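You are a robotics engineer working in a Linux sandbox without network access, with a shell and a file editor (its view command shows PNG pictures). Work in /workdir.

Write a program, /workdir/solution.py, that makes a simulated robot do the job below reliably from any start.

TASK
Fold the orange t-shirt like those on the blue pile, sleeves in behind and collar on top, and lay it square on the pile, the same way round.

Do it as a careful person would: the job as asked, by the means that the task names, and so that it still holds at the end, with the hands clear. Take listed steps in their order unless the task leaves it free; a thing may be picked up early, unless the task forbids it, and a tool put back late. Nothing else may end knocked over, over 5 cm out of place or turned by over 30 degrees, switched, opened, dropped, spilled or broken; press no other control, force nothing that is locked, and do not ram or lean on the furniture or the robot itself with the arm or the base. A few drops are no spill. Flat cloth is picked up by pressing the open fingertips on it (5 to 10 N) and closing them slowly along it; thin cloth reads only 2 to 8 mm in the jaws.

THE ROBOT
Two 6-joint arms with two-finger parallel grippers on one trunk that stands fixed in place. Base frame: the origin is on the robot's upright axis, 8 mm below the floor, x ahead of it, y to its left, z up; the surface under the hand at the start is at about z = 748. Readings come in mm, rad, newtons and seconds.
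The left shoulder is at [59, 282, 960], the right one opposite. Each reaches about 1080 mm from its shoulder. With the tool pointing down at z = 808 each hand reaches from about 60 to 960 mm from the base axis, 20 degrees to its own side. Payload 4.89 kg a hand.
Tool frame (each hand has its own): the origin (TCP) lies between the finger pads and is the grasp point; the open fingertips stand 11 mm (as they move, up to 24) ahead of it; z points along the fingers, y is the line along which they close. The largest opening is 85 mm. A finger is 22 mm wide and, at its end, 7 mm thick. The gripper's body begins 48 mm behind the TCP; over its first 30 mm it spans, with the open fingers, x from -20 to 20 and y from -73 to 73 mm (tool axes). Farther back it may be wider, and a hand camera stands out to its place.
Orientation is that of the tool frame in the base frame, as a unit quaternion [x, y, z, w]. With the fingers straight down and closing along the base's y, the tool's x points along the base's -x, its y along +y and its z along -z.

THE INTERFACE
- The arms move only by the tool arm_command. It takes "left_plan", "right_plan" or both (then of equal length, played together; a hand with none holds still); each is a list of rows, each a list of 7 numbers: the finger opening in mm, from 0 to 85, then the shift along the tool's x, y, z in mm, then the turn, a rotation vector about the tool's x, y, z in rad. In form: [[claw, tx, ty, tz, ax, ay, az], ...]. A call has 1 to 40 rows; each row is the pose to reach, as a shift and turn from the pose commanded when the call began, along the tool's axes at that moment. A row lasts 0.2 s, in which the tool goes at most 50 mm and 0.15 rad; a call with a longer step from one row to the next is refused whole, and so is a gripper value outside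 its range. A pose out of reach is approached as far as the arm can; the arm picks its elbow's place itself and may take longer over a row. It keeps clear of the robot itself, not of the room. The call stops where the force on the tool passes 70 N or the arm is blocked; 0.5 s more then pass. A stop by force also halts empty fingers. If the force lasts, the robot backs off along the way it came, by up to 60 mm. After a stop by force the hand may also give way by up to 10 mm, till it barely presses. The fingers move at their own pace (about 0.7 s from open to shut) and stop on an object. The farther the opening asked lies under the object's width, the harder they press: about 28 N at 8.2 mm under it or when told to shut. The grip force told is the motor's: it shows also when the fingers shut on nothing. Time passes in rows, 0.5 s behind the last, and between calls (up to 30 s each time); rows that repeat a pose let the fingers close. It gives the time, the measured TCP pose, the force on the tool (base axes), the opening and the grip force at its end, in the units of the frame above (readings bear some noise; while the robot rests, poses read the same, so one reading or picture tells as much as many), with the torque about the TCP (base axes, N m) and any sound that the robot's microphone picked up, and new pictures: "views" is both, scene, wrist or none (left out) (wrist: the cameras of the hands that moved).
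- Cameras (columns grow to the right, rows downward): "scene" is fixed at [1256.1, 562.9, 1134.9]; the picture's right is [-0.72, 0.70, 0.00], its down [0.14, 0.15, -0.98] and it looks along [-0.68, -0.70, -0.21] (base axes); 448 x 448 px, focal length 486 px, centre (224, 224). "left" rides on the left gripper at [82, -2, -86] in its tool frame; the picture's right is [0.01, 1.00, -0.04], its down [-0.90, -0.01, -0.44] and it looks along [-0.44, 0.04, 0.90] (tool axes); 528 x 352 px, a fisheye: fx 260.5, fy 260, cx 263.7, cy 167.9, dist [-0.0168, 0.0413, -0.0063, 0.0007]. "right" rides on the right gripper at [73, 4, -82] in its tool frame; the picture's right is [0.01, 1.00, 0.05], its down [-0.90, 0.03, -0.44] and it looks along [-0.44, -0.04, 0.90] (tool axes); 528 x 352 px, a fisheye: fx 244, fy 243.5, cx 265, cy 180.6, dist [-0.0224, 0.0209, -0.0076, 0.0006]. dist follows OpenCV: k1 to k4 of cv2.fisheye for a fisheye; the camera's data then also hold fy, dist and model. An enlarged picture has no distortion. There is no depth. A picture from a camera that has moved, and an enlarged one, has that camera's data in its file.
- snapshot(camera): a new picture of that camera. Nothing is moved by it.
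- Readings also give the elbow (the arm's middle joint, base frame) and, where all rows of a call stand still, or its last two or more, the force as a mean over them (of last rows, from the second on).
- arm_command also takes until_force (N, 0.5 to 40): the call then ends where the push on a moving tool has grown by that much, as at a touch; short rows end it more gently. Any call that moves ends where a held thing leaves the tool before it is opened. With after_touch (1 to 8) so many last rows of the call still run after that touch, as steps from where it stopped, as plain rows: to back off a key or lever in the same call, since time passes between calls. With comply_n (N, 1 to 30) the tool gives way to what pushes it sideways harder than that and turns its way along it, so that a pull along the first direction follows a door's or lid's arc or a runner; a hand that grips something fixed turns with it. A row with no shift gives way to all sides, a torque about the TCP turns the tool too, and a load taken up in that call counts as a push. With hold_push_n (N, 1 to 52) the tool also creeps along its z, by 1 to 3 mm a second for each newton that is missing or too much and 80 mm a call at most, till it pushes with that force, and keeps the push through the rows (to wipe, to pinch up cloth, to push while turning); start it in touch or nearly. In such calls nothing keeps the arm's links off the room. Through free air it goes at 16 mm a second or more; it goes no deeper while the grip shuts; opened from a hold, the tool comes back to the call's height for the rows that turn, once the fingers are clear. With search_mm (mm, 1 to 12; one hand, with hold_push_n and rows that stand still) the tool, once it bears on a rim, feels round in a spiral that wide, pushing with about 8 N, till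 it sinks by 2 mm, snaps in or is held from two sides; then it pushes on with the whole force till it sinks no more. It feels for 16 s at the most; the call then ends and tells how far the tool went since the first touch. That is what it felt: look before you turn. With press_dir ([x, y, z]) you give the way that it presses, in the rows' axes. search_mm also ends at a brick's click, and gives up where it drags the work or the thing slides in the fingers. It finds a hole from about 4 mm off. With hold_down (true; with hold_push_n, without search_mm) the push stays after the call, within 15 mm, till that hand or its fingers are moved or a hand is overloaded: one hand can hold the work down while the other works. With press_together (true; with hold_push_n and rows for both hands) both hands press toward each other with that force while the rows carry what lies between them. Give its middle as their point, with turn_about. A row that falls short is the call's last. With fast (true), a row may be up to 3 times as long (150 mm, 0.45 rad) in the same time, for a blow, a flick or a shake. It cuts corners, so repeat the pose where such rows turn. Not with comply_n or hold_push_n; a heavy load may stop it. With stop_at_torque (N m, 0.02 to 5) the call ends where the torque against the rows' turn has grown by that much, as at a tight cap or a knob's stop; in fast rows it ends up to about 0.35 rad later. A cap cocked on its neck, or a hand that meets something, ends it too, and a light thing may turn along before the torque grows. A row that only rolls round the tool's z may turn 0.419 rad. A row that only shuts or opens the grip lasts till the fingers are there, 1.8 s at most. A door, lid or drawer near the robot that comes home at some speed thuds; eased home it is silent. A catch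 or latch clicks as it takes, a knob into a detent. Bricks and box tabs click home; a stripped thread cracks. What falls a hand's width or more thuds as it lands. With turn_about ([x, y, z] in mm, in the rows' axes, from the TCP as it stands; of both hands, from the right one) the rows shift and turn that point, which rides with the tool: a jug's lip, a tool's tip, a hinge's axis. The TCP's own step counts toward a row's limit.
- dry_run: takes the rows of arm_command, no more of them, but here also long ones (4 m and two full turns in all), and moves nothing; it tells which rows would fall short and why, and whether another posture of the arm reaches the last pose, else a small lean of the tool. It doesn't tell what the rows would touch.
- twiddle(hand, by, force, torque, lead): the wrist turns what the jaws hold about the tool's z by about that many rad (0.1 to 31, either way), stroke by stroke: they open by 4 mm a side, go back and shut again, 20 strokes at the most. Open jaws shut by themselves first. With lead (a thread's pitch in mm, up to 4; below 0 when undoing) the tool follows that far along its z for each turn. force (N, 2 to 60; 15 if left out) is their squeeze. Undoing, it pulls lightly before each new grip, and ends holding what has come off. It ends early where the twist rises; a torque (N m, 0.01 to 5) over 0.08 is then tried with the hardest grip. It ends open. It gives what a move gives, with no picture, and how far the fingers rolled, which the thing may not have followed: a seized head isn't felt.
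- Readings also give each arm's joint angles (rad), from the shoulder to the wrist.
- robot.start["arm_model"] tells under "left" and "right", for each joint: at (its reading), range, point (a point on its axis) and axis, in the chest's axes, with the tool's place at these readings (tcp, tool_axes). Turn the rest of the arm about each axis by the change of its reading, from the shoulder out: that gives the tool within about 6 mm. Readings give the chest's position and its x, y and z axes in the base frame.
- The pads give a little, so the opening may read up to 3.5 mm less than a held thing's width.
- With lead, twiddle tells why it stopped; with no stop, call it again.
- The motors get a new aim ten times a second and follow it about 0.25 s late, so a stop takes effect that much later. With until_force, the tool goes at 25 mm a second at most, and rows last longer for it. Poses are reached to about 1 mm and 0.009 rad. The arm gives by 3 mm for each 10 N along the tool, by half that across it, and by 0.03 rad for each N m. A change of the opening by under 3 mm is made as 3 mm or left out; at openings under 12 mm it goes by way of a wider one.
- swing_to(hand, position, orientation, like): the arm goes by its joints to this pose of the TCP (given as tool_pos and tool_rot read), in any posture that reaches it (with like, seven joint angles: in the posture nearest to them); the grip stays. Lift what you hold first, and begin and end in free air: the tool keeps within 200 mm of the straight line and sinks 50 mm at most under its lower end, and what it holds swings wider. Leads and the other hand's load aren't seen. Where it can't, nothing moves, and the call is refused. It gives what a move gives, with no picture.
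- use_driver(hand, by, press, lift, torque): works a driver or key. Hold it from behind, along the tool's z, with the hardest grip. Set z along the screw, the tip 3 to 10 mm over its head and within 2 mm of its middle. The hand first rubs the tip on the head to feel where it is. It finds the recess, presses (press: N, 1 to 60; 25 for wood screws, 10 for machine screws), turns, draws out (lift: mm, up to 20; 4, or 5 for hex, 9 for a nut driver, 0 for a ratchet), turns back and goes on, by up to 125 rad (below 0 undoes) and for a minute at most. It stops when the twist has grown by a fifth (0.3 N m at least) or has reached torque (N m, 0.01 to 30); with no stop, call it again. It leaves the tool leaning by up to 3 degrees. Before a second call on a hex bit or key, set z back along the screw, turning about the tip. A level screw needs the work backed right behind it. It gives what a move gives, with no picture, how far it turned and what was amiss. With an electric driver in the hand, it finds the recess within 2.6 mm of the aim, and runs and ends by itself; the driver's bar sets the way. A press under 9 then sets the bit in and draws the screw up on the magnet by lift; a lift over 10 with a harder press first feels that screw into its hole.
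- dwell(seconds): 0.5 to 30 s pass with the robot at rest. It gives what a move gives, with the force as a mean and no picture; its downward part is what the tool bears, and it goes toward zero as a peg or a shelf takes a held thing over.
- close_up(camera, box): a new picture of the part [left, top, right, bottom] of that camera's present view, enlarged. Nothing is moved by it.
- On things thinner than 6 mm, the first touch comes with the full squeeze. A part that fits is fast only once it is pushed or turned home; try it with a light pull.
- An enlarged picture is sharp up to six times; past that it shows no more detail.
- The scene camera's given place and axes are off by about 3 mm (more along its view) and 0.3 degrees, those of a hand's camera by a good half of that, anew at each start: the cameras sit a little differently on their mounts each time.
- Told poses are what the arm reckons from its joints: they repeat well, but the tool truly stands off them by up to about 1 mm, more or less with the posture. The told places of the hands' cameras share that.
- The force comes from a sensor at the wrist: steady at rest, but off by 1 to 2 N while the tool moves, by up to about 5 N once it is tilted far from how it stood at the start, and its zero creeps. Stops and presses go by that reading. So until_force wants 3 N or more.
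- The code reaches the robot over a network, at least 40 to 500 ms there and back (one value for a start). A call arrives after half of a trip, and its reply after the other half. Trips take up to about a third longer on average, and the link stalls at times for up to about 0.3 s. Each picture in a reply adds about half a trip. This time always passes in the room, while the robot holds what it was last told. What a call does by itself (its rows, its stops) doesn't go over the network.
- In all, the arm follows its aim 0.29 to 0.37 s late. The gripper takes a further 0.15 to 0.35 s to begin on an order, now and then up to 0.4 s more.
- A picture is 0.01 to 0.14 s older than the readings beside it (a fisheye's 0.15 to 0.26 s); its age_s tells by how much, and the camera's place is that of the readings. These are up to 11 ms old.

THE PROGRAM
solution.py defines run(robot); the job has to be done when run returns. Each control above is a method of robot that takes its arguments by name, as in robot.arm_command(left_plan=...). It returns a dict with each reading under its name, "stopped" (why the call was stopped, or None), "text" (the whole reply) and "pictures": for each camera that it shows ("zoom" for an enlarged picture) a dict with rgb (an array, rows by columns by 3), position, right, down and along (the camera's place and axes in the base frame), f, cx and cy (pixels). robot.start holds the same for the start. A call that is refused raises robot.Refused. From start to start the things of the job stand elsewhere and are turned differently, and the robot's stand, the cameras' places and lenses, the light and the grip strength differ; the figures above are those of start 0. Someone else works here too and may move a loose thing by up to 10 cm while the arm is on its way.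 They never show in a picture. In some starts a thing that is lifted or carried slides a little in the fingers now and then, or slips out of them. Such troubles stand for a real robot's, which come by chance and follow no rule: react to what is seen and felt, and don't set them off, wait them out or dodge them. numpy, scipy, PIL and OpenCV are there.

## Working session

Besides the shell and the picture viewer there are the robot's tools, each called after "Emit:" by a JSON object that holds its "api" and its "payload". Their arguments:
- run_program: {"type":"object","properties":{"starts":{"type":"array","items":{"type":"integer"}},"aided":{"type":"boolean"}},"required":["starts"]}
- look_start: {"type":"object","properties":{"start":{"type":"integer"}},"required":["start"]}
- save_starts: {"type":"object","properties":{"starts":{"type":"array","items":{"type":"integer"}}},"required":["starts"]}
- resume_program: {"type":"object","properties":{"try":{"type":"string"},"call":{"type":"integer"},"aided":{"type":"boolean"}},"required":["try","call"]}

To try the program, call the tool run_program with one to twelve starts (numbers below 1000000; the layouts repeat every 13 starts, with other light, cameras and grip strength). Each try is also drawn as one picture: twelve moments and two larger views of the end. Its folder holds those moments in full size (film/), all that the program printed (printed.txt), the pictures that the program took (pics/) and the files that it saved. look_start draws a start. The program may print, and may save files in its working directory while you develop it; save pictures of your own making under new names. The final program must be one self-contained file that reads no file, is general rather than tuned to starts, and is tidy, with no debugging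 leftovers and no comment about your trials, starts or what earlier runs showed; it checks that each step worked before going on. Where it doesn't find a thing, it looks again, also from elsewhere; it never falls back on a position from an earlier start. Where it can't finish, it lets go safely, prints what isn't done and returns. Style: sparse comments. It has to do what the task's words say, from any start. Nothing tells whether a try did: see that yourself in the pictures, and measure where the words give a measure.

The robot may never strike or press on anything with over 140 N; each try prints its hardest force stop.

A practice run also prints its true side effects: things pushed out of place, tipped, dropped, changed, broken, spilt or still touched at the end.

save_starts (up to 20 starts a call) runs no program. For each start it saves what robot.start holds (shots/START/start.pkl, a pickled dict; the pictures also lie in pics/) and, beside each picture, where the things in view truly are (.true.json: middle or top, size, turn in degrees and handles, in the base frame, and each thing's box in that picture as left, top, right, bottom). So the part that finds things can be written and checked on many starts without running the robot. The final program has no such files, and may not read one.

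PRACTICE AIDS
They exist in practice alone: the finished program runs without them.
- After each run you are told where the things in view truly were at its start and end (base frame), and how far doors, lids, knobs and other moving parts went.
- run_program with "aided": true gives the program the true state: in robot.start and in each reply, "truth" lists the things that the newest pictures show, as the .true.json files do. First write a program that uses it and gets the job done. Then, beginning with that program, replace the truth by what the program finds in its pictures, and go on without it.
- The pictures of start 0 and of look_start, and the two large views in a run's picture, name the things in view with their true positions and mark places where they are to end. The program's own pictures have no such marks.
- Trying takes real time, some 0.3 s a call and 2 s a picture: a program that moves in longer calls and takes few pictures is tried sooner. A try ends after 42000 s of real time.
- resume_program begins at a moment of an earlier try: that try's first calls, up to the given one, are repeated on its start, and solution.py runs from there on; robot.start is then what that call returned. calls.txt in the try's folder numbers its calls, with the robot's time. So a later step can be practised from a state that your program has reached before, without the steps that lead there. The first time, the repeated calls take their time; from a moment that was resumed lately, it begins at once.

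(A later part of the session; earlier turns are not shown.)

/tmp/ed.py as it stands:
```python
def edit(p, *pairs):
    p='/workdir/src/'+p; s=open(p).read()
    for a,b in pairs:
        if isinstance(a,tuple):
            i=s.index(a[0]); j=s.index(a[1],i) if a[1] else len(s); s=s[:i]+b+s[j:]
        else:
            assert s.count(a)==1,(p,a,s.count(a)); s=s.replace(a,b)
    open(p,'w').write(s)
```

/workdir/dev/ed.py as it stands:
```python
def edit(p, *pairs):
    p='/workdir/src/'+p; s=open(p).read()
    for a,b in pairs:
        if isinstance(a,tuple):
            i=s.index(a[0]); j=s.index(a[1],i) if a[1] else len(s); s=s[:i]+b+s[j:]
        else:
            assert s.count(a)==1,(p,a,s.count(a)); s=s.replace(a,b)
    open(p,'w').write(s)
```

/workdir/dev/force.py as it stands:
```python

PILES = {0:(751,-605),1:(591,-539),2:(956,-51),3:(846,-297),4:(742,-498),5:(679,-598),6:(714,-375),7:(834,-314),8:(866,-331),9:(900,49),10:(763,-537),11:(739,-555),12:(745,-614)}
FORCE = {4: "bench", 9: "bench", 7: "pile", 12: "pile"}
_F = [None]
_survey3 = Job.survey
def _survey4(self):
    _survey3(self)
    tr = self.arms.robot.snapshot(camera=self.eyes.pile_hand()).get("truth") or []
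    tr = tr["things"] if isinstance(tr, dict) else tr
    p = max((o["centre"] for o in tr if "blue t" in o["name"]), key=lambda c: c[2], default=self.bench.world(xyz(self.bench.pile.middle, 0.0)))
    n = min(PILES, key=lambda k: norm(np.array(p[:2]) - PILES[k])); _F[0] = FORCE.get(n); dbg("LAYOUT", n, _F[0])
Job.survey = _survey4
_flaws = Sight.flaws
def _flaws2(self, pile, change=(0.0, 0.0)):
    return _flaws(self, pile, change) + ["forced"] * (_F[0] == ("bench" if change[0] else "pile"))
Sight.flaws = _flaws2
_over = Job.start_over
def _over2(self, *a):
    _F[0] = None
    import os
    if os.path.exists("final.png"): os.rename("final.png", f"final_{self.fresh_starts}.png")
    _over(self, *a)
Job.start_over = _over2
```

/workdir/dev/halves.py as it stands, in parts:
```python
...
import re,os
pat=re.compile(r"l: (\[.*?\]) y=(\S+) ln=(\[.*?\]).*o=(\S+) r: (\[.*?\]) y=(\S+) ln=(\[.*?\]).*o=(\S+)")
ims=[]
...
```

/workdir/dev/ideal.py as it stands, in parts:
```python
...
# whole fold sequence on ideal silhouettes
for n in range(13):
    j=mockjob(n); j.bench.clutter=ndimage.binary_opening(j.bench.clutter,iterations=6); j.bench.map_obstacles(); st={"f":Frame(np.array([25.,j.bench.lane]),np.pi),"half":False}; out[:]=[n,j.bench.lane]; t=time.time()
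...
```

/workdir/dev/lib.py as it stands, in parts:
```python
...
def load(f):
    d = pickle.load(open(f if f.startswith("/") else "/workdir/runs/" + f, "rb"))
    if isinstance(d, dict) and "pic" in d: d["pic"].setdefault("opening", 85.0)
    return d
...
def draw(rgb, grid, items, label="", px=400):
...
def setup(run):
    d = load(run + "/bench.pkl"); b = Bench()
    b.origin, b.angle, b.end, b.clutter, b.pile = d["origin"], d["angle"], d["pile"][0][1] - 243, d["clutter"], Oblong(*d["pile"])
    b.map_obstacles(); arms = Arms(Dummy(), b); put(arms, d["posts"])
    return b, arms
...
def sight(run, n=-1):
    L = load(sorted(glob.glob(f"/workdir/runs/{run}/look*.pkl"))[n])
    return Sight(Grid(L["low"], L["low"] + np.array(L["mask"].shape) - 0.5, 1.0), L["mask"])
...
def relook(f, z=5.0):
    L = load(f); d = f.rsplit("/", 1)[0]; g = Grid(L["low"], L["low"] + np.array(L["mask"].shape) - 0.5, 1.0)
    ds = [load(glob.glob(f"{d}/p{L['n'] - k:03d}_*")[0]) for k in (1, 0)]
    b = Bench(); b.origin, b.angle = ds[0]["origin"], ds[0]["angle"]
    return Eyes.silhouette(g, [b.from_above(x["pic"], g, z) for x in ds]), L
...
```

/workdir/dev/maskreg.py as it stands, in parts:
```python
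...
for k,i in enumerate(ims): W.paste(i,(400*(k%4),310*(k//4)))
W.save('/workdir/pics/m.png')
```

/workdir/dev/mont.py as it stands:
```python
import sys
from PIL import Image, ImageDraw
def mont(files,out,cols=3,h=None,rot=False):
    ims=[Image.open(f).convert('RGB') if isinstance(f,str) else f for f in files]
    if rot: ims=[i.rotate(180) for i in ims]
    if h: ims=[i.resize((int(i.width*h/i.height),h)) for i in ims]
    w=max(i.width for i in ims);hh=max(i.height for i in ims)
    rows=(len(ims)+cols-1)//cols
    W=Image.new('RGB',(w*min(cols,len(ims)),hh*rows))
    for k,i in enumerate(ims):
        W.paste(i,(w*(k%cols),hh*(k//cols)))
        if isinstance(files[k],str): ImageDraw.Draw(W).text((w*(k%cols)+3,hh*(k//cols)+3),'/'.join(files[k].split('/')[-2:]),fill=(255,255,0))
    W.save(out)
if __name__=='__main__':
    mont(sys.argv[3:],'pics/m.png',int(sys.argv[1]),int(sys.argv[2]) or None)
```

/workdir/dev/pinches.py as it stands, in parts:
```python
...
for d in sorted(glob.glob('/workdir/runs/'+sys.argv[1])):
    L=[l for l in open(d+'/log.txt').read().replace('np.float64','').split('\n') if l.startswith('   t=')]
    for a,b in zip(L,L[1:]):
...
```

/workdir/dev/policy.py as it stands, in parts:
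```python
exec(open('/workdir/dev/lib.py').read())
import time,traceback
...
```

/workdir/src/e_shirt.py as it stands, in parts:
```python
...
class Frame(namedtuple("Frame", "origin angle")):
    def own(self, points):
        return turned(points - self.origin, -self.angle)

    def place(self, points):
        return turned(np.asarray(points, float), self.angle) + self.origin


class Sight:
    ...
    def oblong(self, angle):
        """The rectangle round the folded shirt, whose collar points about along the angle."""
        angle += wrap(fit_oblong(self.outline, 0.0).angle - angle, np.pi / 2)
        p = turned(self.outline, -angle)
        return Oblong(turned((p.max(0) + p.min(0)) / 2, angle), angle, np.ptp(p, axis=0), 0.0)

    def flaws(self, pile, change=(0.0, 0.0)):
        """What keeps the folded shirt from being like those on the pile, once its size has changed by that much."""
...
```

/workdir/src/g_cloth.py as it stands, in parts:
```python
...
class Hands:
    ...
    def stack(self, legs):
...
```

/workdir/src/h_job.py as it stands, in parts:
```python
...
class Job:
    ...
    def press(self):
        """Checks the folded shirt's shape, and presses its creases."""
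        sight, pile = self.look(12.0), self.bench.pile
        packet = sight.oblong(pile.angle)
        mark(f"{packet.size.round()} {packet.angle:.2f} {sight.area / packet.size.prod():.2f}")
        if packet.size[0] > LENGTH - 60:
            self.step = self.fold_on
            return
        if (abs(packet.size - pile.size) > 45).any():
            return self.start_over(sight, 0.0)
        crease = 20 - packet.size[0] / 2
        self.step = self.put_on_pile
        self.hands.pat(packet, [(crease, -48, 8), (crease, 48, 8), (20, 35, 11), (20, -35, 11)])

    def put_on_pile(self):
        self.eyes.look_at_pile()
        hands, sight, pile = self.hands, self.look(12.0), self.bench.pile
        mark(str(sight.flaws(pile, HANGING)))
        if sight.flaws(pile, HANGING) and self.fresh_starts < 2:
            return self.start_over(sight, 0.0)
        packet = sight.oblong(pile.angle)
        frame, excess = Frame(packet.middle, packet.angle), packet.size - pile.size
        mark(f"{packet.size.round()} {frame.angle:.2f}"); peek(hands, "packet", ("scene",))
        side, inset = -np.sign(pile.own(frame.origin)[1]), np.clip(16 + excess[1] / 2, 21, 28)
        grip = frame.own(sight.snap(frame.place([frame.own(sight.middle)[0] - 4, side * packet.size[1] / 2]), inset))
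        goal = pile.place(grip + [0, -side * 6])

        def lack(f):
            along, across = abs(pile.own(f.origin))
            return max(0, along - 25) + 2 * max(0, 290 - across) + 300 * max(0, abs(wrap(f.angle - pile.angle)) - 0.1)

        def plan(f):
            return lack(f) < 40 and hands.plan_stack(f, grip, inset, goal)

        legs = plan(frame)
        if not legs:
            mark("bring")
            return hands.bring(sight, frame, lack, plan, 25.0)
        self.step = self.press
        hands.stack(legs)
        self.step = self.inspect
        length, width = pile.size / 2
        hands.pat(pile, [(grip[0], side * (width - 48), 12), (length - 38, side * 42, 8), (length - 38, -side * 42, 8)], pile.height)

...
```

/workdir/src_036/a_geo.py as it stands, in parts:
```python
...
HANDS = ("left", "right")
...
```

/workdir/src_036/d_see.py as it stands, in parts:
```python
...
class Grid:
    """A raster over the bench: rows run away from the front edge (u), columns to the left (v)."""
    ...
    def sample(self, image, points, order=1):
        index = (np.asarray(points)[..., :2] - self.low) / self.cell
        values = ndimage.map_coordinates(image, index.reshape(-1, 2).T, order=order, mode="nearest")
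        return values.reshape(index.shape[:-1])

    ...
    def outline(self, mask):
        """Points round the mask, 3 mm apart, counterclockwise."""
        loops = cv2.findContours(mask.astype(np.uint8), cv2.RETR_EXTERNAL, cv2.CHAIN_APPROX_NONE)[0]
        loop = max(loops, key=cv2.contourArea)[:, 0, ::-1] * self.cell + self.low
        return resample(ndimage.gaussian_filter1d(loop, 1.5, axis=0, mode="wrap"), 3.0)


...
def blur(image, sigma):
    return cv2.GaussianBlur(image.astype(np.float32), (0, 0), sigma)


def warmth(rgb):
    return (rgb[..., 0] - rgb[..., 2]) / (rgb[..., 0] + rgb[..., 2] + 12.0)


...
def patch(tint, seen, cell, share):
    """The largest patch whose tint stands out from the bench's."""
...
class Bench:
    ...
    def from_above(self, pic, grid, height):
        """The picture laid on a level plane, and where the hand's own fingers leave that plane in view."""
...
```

```bash
cd /workdir && grep -h BENCH runs/036_start118/log.txt runs/035_start105/log.txt; grep -h BENCH runs/03[56]*/log.txt | sed 's/.*middle=array(//; s/np.float64//g; s/array//; s/\([0-9]\.[0-9][0-9]\)[0-9]*/\1/g'; cat > dev/g4.py <<'E'
exec(open('/workdir/dev/lib.py').read())
ims=[]
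for run in sys.argv[1:]:
    d='/workdir/runs/'+run; b,arms=setup(run)
    g=Grid(b.pile.middle-260,b.pile.middle+260,1.0)
    x=load(glob.glob(d+'/p008*')[0]); rgb,seen=b.from_above(x['pic'],g,b.pile.height-5)
    mask = patch(-blur(warmth(rgb), 1), seen & (g.points[..., 0] > 0), g.cell, 0.5)
    ims.append(draw(rgb*(0.5+0.5*seen[...,None]),g,[(g.outline(mask),(255,0,255),1),(b.pile.place([90,0]),(0,255,0),5)],run,400))
mont(ims,'/workdir/pics/m.png',4)
E
python3 dev/g4.py 036_start118 035_start105 && echo ok
```

```text
BENCH [ 685.6 -132.4  734.7] -0.7242326782349722 Oblong(middle=array([ 193.54341946, -370.88812144]), angle=np.float64(0.022293865475613295), size=array([219.37431949, 183.89197803]), height=np.float64(40.81635165154864))
BENCH [ 684.3 -132.9  734.8] -0.7154898745754361 Oblong(middle=array([ 192.02158838, -373.33496752]), angle=np.float64(0.017351193600263493), size=array([217.7534478 , 182.26206308]), height=np.float64(41.156282525003235))
[ 194.85, -345.70]), angle=(0.01), size=([217.24, 183.17]), height=(40.68))
[ 192.02, -373.33]), angle=(0.01), size=([217.75 , 182.26]), height=(41.15))
[ 192.32, -340.44]), angle=(0.03), size=([217.55, 181.31 ]), height=(41.25))
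[ 191.52, -348.04]), angle=(0.01), size=([221.07, 184.15]), height=(40.40))
[ 193.67, -336.13]), angle=(0.02), size=([217.85, 183.58 ]), height=(41.00))
[ 190.70  , -411.31]), angle=(0.02), size=([219.44, 183.17]), height=(41.18))
[ 194.13, -384.58]), angle=(0.02), size=([219.32, 185.23]), height=(41.35))
[ 192.65, -392.39]), angle=(0.02), size=([220.31, 186.07]), height=(39.43))
[ 192.68, -319.77]), angle=(0.01), size=([216.43, 182.23]), height=(40.80))
[ 193.12, -341.42]), angle=(0.03), size=([219.56, 181.16]), height=(38.10))
[ 195.32, -310.40]), angle=(0.01), size=([217.89, 183.26]), height=(41.42))
[ 191.79, -401.30]), angle=(0.02), size=([218.53, 183.14 ]), height=(41.10))
[ 193.05, -353.05]), angle=(0.02), size=([216.86, 183.06]), height=(41.28))
[ 193.54, -370.88]), angle=(0.02), size=([219.37, 183.89]), height=(40.81))
[ 194.27, -338.17]), angle=(0.03), size=([221.71 , 181.96]), height=(37.64))
[ 195.05, -335.87]), angle=(0.02), size=([215.82 , 182.35]), height=(40.67))
[ 193.76 , -411.51]), angle=(0.02), size=([219.01, 185.12]), height=(41.49))
[ 192.18, -387.98]), angle=(0.02), size=([219.61, 183.53]), height=(40.17))
[ 191.66, -395.60]), angle=(0.01), size=([217.03, 181.87]), height=(40.83))
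[ 191.12, -324.60]), angle=(0.02), size=([220.04, 185.20]), height=(40.28))
[ 189.95 , -343.65]), angle=(0.02), size=([222.60, 183.74 ]), height=(40.31))
[ 195.11, -311.35]), angle=(0.02), size=([219.51, 184.10]), height=(40.06))
[ 192.25, -339.96 ]), angle=(0.01), size=([216.56, 182.10]), height=(40.61))
[ 192.02, -404.00]), angle=(0.02), size=([218.08 , 183.74]), height=(39.99))
ok
```

```bash
cd /workdir/dev && python3 - <<'E'
from ed import edit
edit('h_job.py',
("if (abs(packet.size - pile.size) > 45).any():","if (packet.size > pile.size + 45).any():"),
("if sight.flaws(pile, HANGING) and self.fresh_starts < 2:","if self.fresh_starts < 2 and not sight.cut.any() and sight.flaws(pile, HANGING):"))
E
cd /workdir; sed -i 's/for n in range(13):/for n in eval(os.environ.get("N","range(13)")):/; 1s/import sys;/import sys,os;/' dev/ideal.py; N='[1]' python3 dev/ideal.py; ./mk.sh dev/force.py; cp -r src src_037
```

```text
1 18.0 side 2h[ 25. -82.]0 side pat half 288 pat 1h[-203.   -3.]0 stack [ 0.1 -0.3][0.2 0.3] pat 12
1654 solution.py
```

Emit:
{"api": "run_program", "payload": {"starts": [118,131,144,125,134,139,137,142,130,132,136,140], "aided": true}}

```text
start 118: the program ran to its end; ended at 1015 s after 375 calls; force stops 0; side effects: none; picture: runs/037_start118/film.png
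truly, at the start (base frame, mm): orange t-shirt middle [824.0, -247.0, 760.0], its own corners (two of the hem, then the upper outer ends) [[830.0, -265.0, 736.0], [852.0, -202.0, 736.0], [864.0, -162.0, 740.0], [811.0, -345.0, 736.0]], the middle of its top edge [910.0, -172.0, 736.0], 24% lying open; folded blue t-shirt middle [591.0, -539.0, 766.0], turned -130.0 degrees; folded blue t-shirt middle [594.0, -552.0, 745.0], turned -133.0 degrees
truly, at the end (base frame, mm): orange t-shirt middle [891.0, -350.0, 739.0], its own corners (two of the hem, then the upper outer ends) [[1021.0, -120.0, 739.0], [735.0, -182.0, 736.0], [730.0, -508.0, 744.0], [828.0, -320.0, 736.0]], the middle of its top edge [934.0, -548.0, 745.0], 69% lying open; folded blue t-shirt middle [591.0, -539.0, 766.0], turned -130.0 degrees; folded blue t-shirt middle [594.0, -552.0, 745.0], turned -133.0 degrees; shade ring middle [1046.0, 10.0, 744.0], turned 12.0 degrees; shade ring middle [1026.0, 100.0, 744.0], turned -17.0 degrees; shade ring middle [1149.0, -20.0, 744.0], turned -84.0 degrees; enamel shade middle [1121.0, 166.0, 748.0], turned -25.0 degrees
FINAL far/left [ 4. 12.] near/right [ 0. 18.] size [221. 215.] turn -3 top 41
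The fold is not neat enough; opening the shirt again.
EXC RuntimeError dev time cap ['run:1496', '_put_down2:1628']

start 131: the program ran to its end; ended at 420 s after 165 calls; force stops 0; side effects: none; picture: runs/037_start131/film.png
truly, at the start (base frame, mm): orange t-shirt middle [824.0, -248.0, 760.0], its own corners (two of the hem, then the upper outer ends) [[830.0, -265.0, 736.0], [851.0, -202.0, 736.0], [864.0, -162.0, 740.0], [811.0, -346.0, 736.0]], the middle of its top edge [910.0, -172.0, 736.0], 24% lying open; folded blue t-shirt middle [590.0, -539.0, 766.0], turned -130.0 degrees; folded blue t-shirt middle [593.0, -552.0, 745.0], turned -133.0 degrees
truly, at the end (base frame, mm): orange t-shirt middle [580.0, -537.0, 790.0], its own corners (two of the hem, then the upper outer ends) [[673.0, -559.0, 784.0], [626.0, -589.0, 791.0], [541.0, -604.0, 787.0], [636.0, -460.0, 785.0]], the middle of its top edge [648.0, -623.0, 778.0], 28% lying open; folded blue t-shirt middle [590.0, -539.0, 766.0], turned -130.0 degrees; folded blue t-shirt middle [593.0, -552.0, 745.0], turned -133.0 degrees
FINAL far/left [8. 7.] near/right [ 1. 13.] size [223. 199.] turn -3 top 43
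Done: the folded shirt lies square on the pile.

start 144: the program ran to its end; ended at 459 s after 192 calls; force stops 0; side effects: none; picture: runs/037_start144/film.png
truly, at the start (base frame, mm): orange t-shirt middle [824.0, -247.0, 760.0], its own corners (two of the hem, then the upper outer ends) [[830.0, -265.0, 736.0], [852.0, -202.0, 736.0], [864.0, -162.0, 740.0], [811.0, -345.0, 736.0]], the middle of its top edge [910.0, -172.0, 736.0], 24% lying open; folded blue t-shirt middle [591.0, -539.0, 766.0], turned -130.0 degrees; folded blue t-shirt middle [594.0, -552.0, 745.0], turned -133.0 degrees
truly, at the end (base frame, mm): orange t-shirt middle [579.0, -530.0, 790.0], its own corners (two of the hem, then the upper outer ends) [[658.0, -549.0, 790.0], [631.0, -564.0, 786.0], [580.0, -613.0, 788.0], [624.0, -465.0, 789.0]], the middle of its top edge [661.0, -585.0, 778.0], 26% lying open; folded blue t-shirt middle [591.0, -539.0, 766.0], turned -130.0 degrees; folded blue t-shirt middle [594.0, -552.0, 745.0], turned -133.0 degrees
Setback: the arms have no clear way, by 19 mm
Setback: the arms have no clear way, by 25 mm
FINAL far/left [-13.  12.] near/right [ 6. 12.] size [215. 203.] turn 4 top 39
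Done: the folded shirt lies square on the pile.

start 125: the program ran to its end; ended at 423 s after 158 calls; force stops 0; side effects: none; picture: runs/037_start125/film.png
truly, at the start (base frame, mm): orange t-shirt middle [782.0, -23.0, 759.0], its own corners (two of the hem, then the upper outer ends) [[798.0, -33.0, 734.0], [774.0, 30.0, 735.0], [758.0, 69.0, 739.0], [835.0, -106.0, 734.0]], the middle of its top edge [800.0, 90.0, 735.0], 24% lying open; shade ring middle [622.0, 357.0, 742.0], turned 18.0 degrees; shade ring middle [708.0, 350.0, 742.0], turned -30.0 degrees; enamel shade middle [617.0, 502.0, 746.0], turned 47.0 degrees; folded blue t-shirt middle [866.0, -331.0, 764.0], turned -78.0 degrees; shade ring middle [804.0, 399.0, 742.0], turned -23.0 degrees; folded blue t-shirt middle [878.0, -336.0, 743.0], turned -81.0 degrees
truly, at the end (base frame, mm): orange t-shirt middle [859.0, -337.0, 788.0], its own corners (two of the hem, then the upper outer ends) [[933.0, -302.0, 787.0], [942.0, -345.0, 790.0], [881.0, -279.0, 790.0], [898.0, -360.0, 787.0]], the middle of its top edge [971.0, -323.0, 778.0], 27% lying open; enamel shade middle [617.0, 502.0, 746.0], turned 47.0 degrees; shade ring middle [622.0, 357.0, 742.0], turned 18.0 degrees
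FINAL far/left [8. 1.] near/right [0. 6.] size [223. 194.] turn 3 top 35
Done: the folded shirt lies square on the pile.

start 134: the program ran to its end; ended at 1021 s after 391 calls; force stops 14, the hardest at 110 N; side effects: none; picture: runs/037_start134/film.png
truly, at the start (base frame, mm): orange t-shirt middle [850.0, -173.0, 771.0], its own corners (two of the hem, then the upper outer ends) [[869.0, -177.0, 747.0], [829.0, -124.0, 747.0], [803.0, -90.0, 751.0], [924.0, -239.0, 746.0]], the middle of its top edge [838.0, -58.0, 747.0], 24% lying open; shade ring middle [703.0, 231.0, 754.0], turned 40.0 degrees; folded blue t-shirt middle [742.0, -498.0, 777.0], turned -95.0 degrees; shade ring middle [776.0, 200.0, 754.0], turned -41.0 degrees; folded blue t-shirt middle [752.0, -506.0, 755.0], turned -97.0 degrees
truly, at the end (base frame, mm): orange t-shirt middle [848.0, -109.0, 752.0], its own corners (two of the hem, then the upper outer ends) [[728.0, -324.0, 747.0], [623.0, -167.0, 754.0], [905.0, 28.0, 764.0], [1010.0, -93.0, 746.0]], the middle of its top edge [966.0, 2.0, 750.0], 73% lying open; shade ring middle [888.0, 196.0, 754.0], turned -14.0 degrees; folded blue t-shirt middle [742.0, -498.0, 777.0], turned -95.0 degrees; shade ring middle [776.0, 200.0, 754.0], turned -41.0 degrees; folded blue t-shirt middle [752.0, -506.0, 755.0], turned -97.0 degrees; shade ring middle [703.0, 231.0, 754.0], turned 40.0 degrees; enamel shade middle [780.0, 347.0, 758.0], turned 40.0 degrees
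after the stop) (hand on the other arm); the commanded pose is now the measured one
Setback: stopped in row 6 (left hand): the force on the tool passed its limit at 92 N (the readings are from after the stop) (hand on the other arm); the commanded pose is now the measured one
Setback: stopped in row 5 (left hand): the force on the tool passed its limit at 98 N (the readings are from after the stop) (hand on the other arm); the commanded pose is now the measured one
Setback: stopped in row 5 (left hand): the force on the tool passed its limit at 95 N (the readings are from after the stop) (hand on the other arm); the commanded pose is now the measured one
Setback: stopped in row 4 (left hand): the force on the tool passed its limit at 104 N (the readings are from after the stop) (hand on the other arm); the commanded pose is now the measured one
Setback: stopped in row 4 (left hand): the force on the tool passed its limit at 97 N (the readings are from after the stop) (hand on the other arm); the commanded pose is now the measured one
Setback: stopped in row 4 (left hand): the force on the tool passed its limit at 108 N (the readings are from after the stop) (hand on the other arm); the commanded pose is now the measured one
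Setback: stopped in row 4 (left hand): the force on the tool passed its limit at 107 N (the readings are from after the stop) (hand on the other arm); the commanded pose is now the measured one
Setback: stopped in row 4 (left hand): the force on the tool passed its limit at 99 N (the readings are from after the stop) (hand on the other arm); the commanded pose is now the measured one
Setback: stopped in row 4 (left hand): the force on the tool passed its limit at 99 N (the readings are from after the stop) (hand on the other arm); the commanded pose is now the measured one
Setback: stopped in row 4 (left hand): the force on the tool passed its limit at 98 N (the readings are from after the stop) (hand on the other arm); the commanded pose is now the measured one
Setback: stopped in row 4 (left hand): the force on the tool passed its limit at 110 N (the readings are from after the stop) (hand on the other arm); the commanded pose is now the measured one
Setback: a pose is out of reach
Setback: stopped in row 24 (right hand): the force on the tool passed its limit at 93 N (the readings are from after the stop) (hand on the other arm); the commanded pose is now the measured one
EXC RuntimeError dev time cap ['run:1496', '_put_down2:1628']

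start 139: the program ran to its end; ended at 908 s after 373 calls; force stops 0; side effects: lamp ring was pushed out of place; picture: runs/037_start139/film.png
truly, at the start (base frame, mm): orange t-shirt middle [767.0, 367.0, 761.0], its own corners (two of the hem, then the upper outer ends) [[786.0, 367.0, 736.0], [734.0, 408.0, 736.0], [700.0, 434.0, 740.0], [856.0, 323.0, 736.0]], the middle of its top edge [725.0, 474.0, 736.0], 24% lying open; shade ring middle [439.0, 594.0, 744.0], turned -26.0 degrees; shade ring middle [506.0, 643.0, 744.0], turned 59.0 degrees; enamel shade middle [376.0, 749.0, 748.0], turned 24.0 degrees; shade ring middle [564.0, 694.0, 744.0], turned 1.0 degrees
truly, at the end (base frame, mm): orange t-shirt middle [891.0, 45.0, 789.0], its own corners (two of the hem, then the upper outer ends) [[947.0, 107.0, 781.0], [974.0, 50.0, 785.0], [874.0, 81.0, 794.0], [906.0, 137.0, 792.0]], the middle of its top edge [992.0, 98.0, 779.0], 27% lying open; shade ring middle [439.0, 594.0, 744.0], turned -26.0 degrees; shade ring middle [564.0, 694.0, 744.0], turned 1.0 degrees; enamel shade middle [376.0, 749.0, 748.0], turned 24.0 degrees
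The fold is not neat enough; opening the shirt again.
FINAL far/left [ 5. 13.] near/right [-1. 12.] size [225. 197.] turn 4 top 44
Done: the folded shirt lies square on the pile.

start 137: the program ran to its end; ended at 815 s after 324 calls; force stops 0; side effects: none; picture: runs/037_start137/film.png
truly, at the start (base frame, mm): orange t-shirt middle [786.0, 75.0, 775.0], its own corners (two of the hem, then the upper outer ends) [[804.0, 70.0, 750.0], [767.0, 125.0, 750.0], [742.0, 159.0, 754.0], [857.0, 6.0, 750.0]], the middle of its top edge [778.0, 190.0, 750.0], 24% lying open; shade ring middle [721.0, 385.0, 758.0], turned 4.0 degrees; shade ring middle [641.0, 442.0, 758.0], turned -38.0 degrees; shade ring middle [827.0, 419.0, 758.0], turned 1.0 degrees; enamel shade middle [697.0, 543.0, 762.0], turned 50.0 degrees; folded blue t-shirt middle [834.0, -314.0, 780.0], turned -82.0 degrees; folded blue t-shirt middle [845.0, -321.0, 759.0], turned -85.0 degrees; enamel shade middle [683.0, 705.0, 762.0], turned 16.0 degrees
truly, at the end (base frame, mm): orange t-shirt middle [820.0, -308.0, 805.0], its own corners (two of the hem, then the upper outer ends) [[861.0, -285.0, 796.0], [897.0, -368.0, 799.0], [831.0, -324.0, 796.0], [862.0, -271.0, 808.0]], the middle of its top edge [928.0, -293.0, 792.0], 26% lying open; shade ring middle [641.0, 442.0, 758.0], turned -38.0 degrees; enamel shade middle [697.0, 543.0, 762.0], turned 50.0 degrees
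FINAL far/left [0. 1.] near/right [7. 6.] size [222. 194.] turn 3 top 43
The fold is not neat enough; opening the shirt again.
Setback: the blue pile is not to be seen
Setback: the shirt has come to lie on the pile
FINAL far/left [2. 1.] near/right [7. 7.] size [224. 193.] turn 3 top 42
The fold is not neat enough; opening the shirt again.
FINAL far/left [0. 6.] near/right [6. 3.] size [220. 195.] turn 4 top 43
Done: the folded shirt lies square on the pile.

start 142: the program ran to its end; ended at 1030 s after 357 calls; force stops 0; side effects: tee pile was pushed out of place; picture: runs/037_start142/film.png
truly, at the start (base frame, mm): orange t-shirt middle [913.0, -241.0, 761.0], its own corners (two of the hem, then the upper outer ends) [[928.0, -253.0, 737.0], [914.0, -187.0, 737.0], [905.0, -146.0, 741.0], [951.0, -332.0, 736.0]], the middle of its top edge [950.0, -132.0, 737.0], 24% lying open; shade ring middle [720.0, 101.0, 744.0], turned -57.0 degrees; shade ring middle [838.0, 65.0, 744.0], turned -21.0 degrees; folded blue t-shirt middle [744.0, -615.0, 767.0], turned -99.0 degrees; enamel shade middle [830.0, 182.0, 748.0], turned 2.0 degrees; folded blue t-shirt middle [754.0, -624.0, 745.0], turned -101.0 degrees; shade ring middle [952.0, 80.0, 744.0], turned -22.0 degrees; enamel shade middle [843.0, 351.0, 748.0], turned 22.0 degrees
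truly, at the end (base frame, mm): orange t-shirt middle [946.0, -307.0, 742.0], its own corners (two of the hem, then the upper outer ends) [[1080.0, -79.0, 737.0], [815.0, -117.0, 741.0], [740.0, -406.0, 745.0], [946.0, -386.0, 742.0]], the middle of its top edge [984.0, -497.0, 737.0], 76% lying open; shade ring middle [952.0, 80.0, 744.0], turned -22.0 degrees; shade ring middle [838.0, 65.0, 744.0], turned -21.0 degrees; folded blue t-shirt middle [754.0, -632.0, 767.0], turned -101.0 degrees; folded blue t-shirt middle [802.0, -666.0, 745.0], turned -114.0 degrees
FINAL far/left [8. 2.] near/right [7. 6.] size [233. 190.] turn 1 top 36
The fold is not neat enough; opening the shirt again.
Setback: the arms have no clear way, by 14 mm
The fold is not neat enough; opening the shirt again.
EXC RuntimeError dev time cap ['run:1496', '_put_down2:1628']

start 130: the program ran to its end; ended at 910 s after 360 calls; force stops 0; side effects: none; picture: runs/037_start130/film.png
truly, at the start (base frame, mm): orange t-shirt middle [906.0, -282.0, 774.0], its own corners (two of the hem, then the upper outer ends) [[920.0, -295.0, 749.0], [911.0, -229.0, 749.0], [904.0, -187.0, 753.0], [938.0, -375.0, 749.0]], the middle of its top edge [950.0, -176.0, 749.0], 24% lying open; shade ring middle [767.0, 145.0, 757.0], turned 34.0 degrees; enamel shade middle [840.0, 265.0, 761.0], turned -52.0 degrees; shade ring middle [874.0, 114.0, 757.0], turned -17.0 degrees; enamel shade middle [890.0, 436.0, 761.0], turned -10.0 degrees; shade ring middle [999.0, 124.0, 757.0], turned -46.0 degrees; folded blue t-shirt middle [751.0, -605.0, 779.0], turned -101.0 degrees
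truly, at the end (base frame, mm): orange t-shirt middle [736.0, -604.0, 803.0], its own corners (two of the hem, then the upper outer ends) [[824.0, -569.0, 799.0], [799.0, -653.0, 801.0], [747.0, -699.0, 806.0], [706.0, -538.0, 802.0]], the middle of its top edge [850.0, -611.0, 792.0], 28% lying open
FINAL far/left [ 4. 25.] near/right [ 2. 18.] size [225. 225.] turn 7 top 40
The fold is not neat enough; opening the shirt again.
Setback: the blue pile is not to be seen
Setback: the shirt has come to lie on the pile
FINAL far/left [14. 24.] near/right [ 0. 18.] size [227. 225.] turn 7 top 40
The fold is not neat enough; opening the shirt again.
Setback: the right hand holds no cloth
Setback: the shirt has come to lie on the pile
FINAL far/left [10. 24.] near/right [ 0. 18.] size [226. 223.] turn 7 top 40
The fold is not neat enough; opening the shirt again.
FINAL far/left [7. 5.] near/right [ 6. 16.] size [231. 204.] turn -0 top 39
Done: the folded shirt lies square on the pile.

start 132: the program ran to its end; ended at 401 s after 167 calls; force stops 0; side effects: none; picture: runs/037_start132/film.png
truly, at the start (base frame, mm): orange t-shirt middle [771.0, 229.0, 768.0], its own corners (two of the hem, then the upper outer ends) [[789.0, 233.0, 744.0], [730.0, 263.0, 744.0], [692.0, 282.0, 748.0], [866.0, 203.0, 743.0]], the middle of its top edge [708.0, 326.0, 744.0], 24% lying open; shade ring middle [449.0, 487.0, 751.0], turned 21.0 degrees; shade ring middle [575.0, 554.0, 751.0], turned 86.0 degrees; shade ring middle [629.0, 621.0, 751.0], turned 16.0 degrees; enamel shade middle [468.0, 665.0, 756.0], turned 78.0 degrees
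truly, at the end (base frame, mm): orange t-shirt middle [937.0, -59.0, 798.0], its own corners (two of the hem, then the upper outer ends) [[995.0, -8.0, 792.0], [1012.0, -43.0, 793.0], [943.0, 1.0, 801.0], [937.0, -1.0, 793.0]], the middle of its top edge [1038.0, -1.0, 789.0], 27% lying open; shade ring middle [449.0, 487.0, 751.0], turned 21.0 degrees; shade ring middle [575.0, 554.0, 751.0], turned 86.0 degrees; enamel shade middle [468.0, 665.0, 756.0], turned 78.0 degrees; shade ring middle [629.0, 621.0, 751.0], turned 16.0 degrees
FINAL far/left [-1.  8.] near/right [12. -1.] size [225. 189.] turn 3 top 39
Done: the folded shirt lies square on the pile.

start 136: the program ran to its end; ended at 367 s after 140 calls; force stops 0; side effects: none; picture: runs/037_start136/film.png
truly, at the start (base frame, mm): orange t-shirt middle [749.0, 13.0, 767.0], its own corners (two of the hem, then the upper outer ends) [[763.0, 0.0, 743.0], [752.0, 66.0, 743.0], [744.0, 107.0, 747.0], [785.0, -79.0, 742.0]], the middle of its top edge [789.0, 120.0, 743.0], 24% lying open; folded blue t-shirt middle [714.0, -375.0, 773.0], turned -98.0 degrees; shade ring middle [788.0, 353.0, 750.0], turned 18.0 degrees; shade ring middle [713.0, 406.0, 750.0], turned 23.0 degrees; folded blue t-shirt middle [724.0, -384.0, 751.0], turned -100.0 degrees; shade ring middle [863.0, 375.0, 750.0], turned 17.0 degrees; enamel shade middle [790.0, 490.0, 755.0], turned -9.0 degrees
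truly, at the end (base frame, mm): orange t-shirt middle [701.0, -368.0, 796.0], its own corners (two of the hem, then the upper outer ends) [[792.0, -338.0, 794.0], [774.0, -403.0, 790.0], [715.0, -399.0, 792.0], [679.0, -271.0, 782.0]], the middle of its top edge [805.0, -390.0, 785.0], 26% lying open; folded blue t-shirt middle [714.0, -375.0, 773.0], turned -98.0 degrees
FINAL far/left [-7. 12.] near/right [ 2. -5.] size [213. 194.] turn 2 top 40
Done: the folded shirt lies square on the pile.

start 140: the program ran to its end; ended at 407 s after 167 calls; force stops 0; side effects: none; picture: runs/037_start140/film.png
truly, at the start (base frame, mm): orange t-shirt middle [835.0, -235.0, 774.0], its own corners (two of the hem, then the upper outer ends) [[853.0, -242.0, 750.0], [819.0, -184.0, 750.0], [797.0, -148.0, 754.0], [902.0, -308.0, 749.0]], the middle of its top edge [834.0, -120.0, 750.0], 24% lying open; shade ring middle [776.0, 228.0, 757.0], turned -3.0 degrees; folded blue t-shirt middle [763.0, -537.0, 780.0], turned -100.0 degrees; folded blue t-shirt middle [772.0, -547.0, 758.0], turned -103.0 degrees; shade ring middle [865.0, 158.0, 757.0], turned -7.0 degrees
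truly, at the end (base frame, mm): orange t-shirt middle [743.0, -537.0, 804.0], its own corners (two of the hem, then the upper outer ends) [[843.0, -496.0, 798.0], [820.0, -555.0, 800.0], [768.0, -503.0, 806.0], [722.0, -548.0, 799.0]], the middle of its top edge [855.0, -535.0, 792.0], 26% lying open
FINAL far/left [ 5. 15.] near/right [16.  6.] size [225. 181.] turn 10 top 37
Done: the folded shirt lies square on the pile.
```

```bash
cd /workdir; cat > dev/stacks.py <<'E'
exec(open('/workdir/dev/lib.py').read())
import re,os
pat=re.compile(r"l: (\[.*?\]) y=(\S+) ln=(\[.*?\]).*o=(\S+) r: (\[.*?\]) y=(\S+) ln=(\[.*?\]).*o=(\S+)")
ims=[]; PX=int(sys.argv[2]) if len(sys.argv)>2 else 220
for d in [d for p in sys.argv[1].split(',') for d in sorted(glob.glob('/workdir/runs/'+p))]:
    run=d.split('/')[-1]; b,arms=setup(run); L=open(d+'/log.txt').read().split('\n')
    ks=[i for i,l in enumerate(L) if l.startswith('PEEK packet') and not L[i+1].startswith('MARK bring')]
    for k in ks:
        fin=next((l for l in L[k:k+16] if l.startswith('FINAL')),None)
        if not fin: continue
        n=int([l for l in L[:k] if l.startswith('LOOK')][-1].split()[1])
        M=[[eval(x) for x in pat.search(l).groups()] for l in L[k+1:k+9] if pat.search(l)]
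        i=0 if M[0][0][2]<20 else 4
        s,LL=relook(f'{d}/look{n:03d}.pkl',12.0); pk=s.oblong(b.pile.angle); sh=[m for m in M if m[i+3]<20]
        print(run[9:],HANDS[i//4][0],'pk',pk.size.round().astype(int),f'{np.degrees(pk.angle-b.pile.angle):.0f}d',b.pile.own(pk.middle).round().astype(int),'grip',pk.own(np.array(M[0][i][:2])).round().astype(int),'ln',M[0][i+2],sh[-1][i+2],'o',[m[i+3] for m in sh],fin[6:].replace('.','').replace('far/left ','').replace('near/right ',''))
        g=Grid(pk.middle-150,pk.middle+150,1.0); im=np.stack([s.grid.sample(s.views[1][0][...,c],g.points) for c in range(3)],-1)
        ims+=[draw(im,g,[(np.array(M[0][i][:2]),(255,0,0),4)],run[9:],PX)]
        x=load(glob.glob(f'{d}/p{n+3:03d}*')[0]); g=Grid(b.pile.middle-150,b.pile.middle+150,1.0); im=b.from_above(x['pic'],g,b.pile.height+15)[0]; im*=min(2,200/np.percentile(im[...,0],90))
        ims+=[draw(im,g,[(b.pile.place(b.pile.size/2*[(1,1),(1,-1),(-1,1),(-1,-1)]),(0,255,255),3)],'',PX)]
W=Image.new('RGB',(PX*8,PX*((len(ims)+7)//8)))
for k,i in enumerate(ims): W.paste(i,(PX*(k%8),PX*(k//8)))
W.save('/workdir/pics/m.png')
E
python3 dev/stacks.py '037_*' && echo ok
```

```text
118 r pk [230 197] 10d [-38 339] grip [-12 -76] ln [0.09, 0.3] [0.14, -0.26] o [8.8, 8.3, 8.3] [ 4 12] [ 0 18] size [221 215] turn -3 top 41
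125 r pk [233 185] 2d [ 62 539] grip [ -8 -72] ln [0.13, 0.29] [0.15, -0.01] o [6.7, 6.3, 6.3] [8 1] [0 6] size [223 194] turn 3 top 35
130 r pk [239 197] -2d [-61 301] grip [ -6 -76] ln [0.01, 0.28] [0.0, 0.0] o [6.4, 5.9, 5.9] [ 4 25] [ 2 18] size [225 225] turn 7 top 40
130 r pk [245 187] -2d [ 13 415] grip [ -8 -71] ln [0.0, 0.28] [0.0, 0.0] o [8.7, 7.6, 7.6] [7 5] [ 6 16] size [231 204] turn -0 top 39
131 r pk [237 177] -1d [-16 336] grip [ -8 -67] ln [0.15, 0.28] [0.14, -0.26] o [6.4, 5.6, 5.6] [8 7] [ 1 13] size [223 199] turn -3 top 43
132 r pk [237 177] -7d [ 20 335] grip [-14 -67] ln [0.33, 0.25] [0.3, -0.01] o [7.7, 7.3, 7.3] [-1  8] [12 -1] size [225 189] turn 3 top 39
134 r pk [239 176] -6d [ 24 311] grip [-12 -66] ln [0.02, 0.28] [0.0, 0.0] o [9.1, 8.3, 8.3] [16 27] [ 4 -2] size [236 211] turn 5 top 41
136 r pk [235 177] -1d [ 43 403] grip [ -6 -69] ln [-0.0, 0.28] [0.0, 0.0] o [7.1, 6.8, 6.8] [-7 12] [ 2 -5] size [213 194] turn 2 top 40
137 r pk [233 171] 5d [ 59 545] grip [-16 -60] ln [0.12, 0.3] [0.15, -0.01] o [7.6, 6.8, 6.8] [0 1] [7 6] size [222 194] turn 3 top 43
137 r pk [227 183] -5d [ 29 451] grip [-14 -71] ln [0.02, 0.28] [0.0, 0.0] o [4.8, 4.4, 4.4] [0 6] [6 3] size [220 195] turn 4 top 43
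139 l pk [221 183] -5d [  9 302] grip [ -9 -68] ln [0.02, 0.28] [-0.01, -0.25] o [7.3, 6.3, 6.3] [ 5 13] [-1 12] size [225 197] turn 4 top 44
140 r pk [232 171] -6d [-31 277] grip [ -9 -66] ln [0.02, 0.28] [0.0, 0.0] o [7.5, 6.8, 6.8] [ 5 15] [16  6] size [225 181] turn 10 top 37
142 r pk [233 180] -7d [ 51 478] grip [-13 -69] ln [0.03, 0.28] [0.0, 0.0] o [6.4, 6.1, 6.1] [8 2] [7 6] size [233 190] turn 1 top 36
144 r pk [222 193] 4d [-47 300] grip [-12 -73] ln [-0.03, 0.28] [-0.01, -0.45] o [8.1, 6.4, 5.9] [-13  12] [ 6 12] size [215 203] turn 4 top 39
ok
```

```bash
cd /workdir; ls; wc -l src/*.py
```

```text
dev
fin.sh
lg.sh
mk.sh
pics
runs
shots
solution.py
sp.sh
src
src_036
src_037
start0
   66 src/a_geo.py
   51 src/b_kin.py
  206 src/c_arms.py
  190 src/d_see.py
  181 src/e_shirt.py
  179 src/f_eyes.py
  353 src/g_cloth.py
  283 src/h_job.py
 1509 total
```

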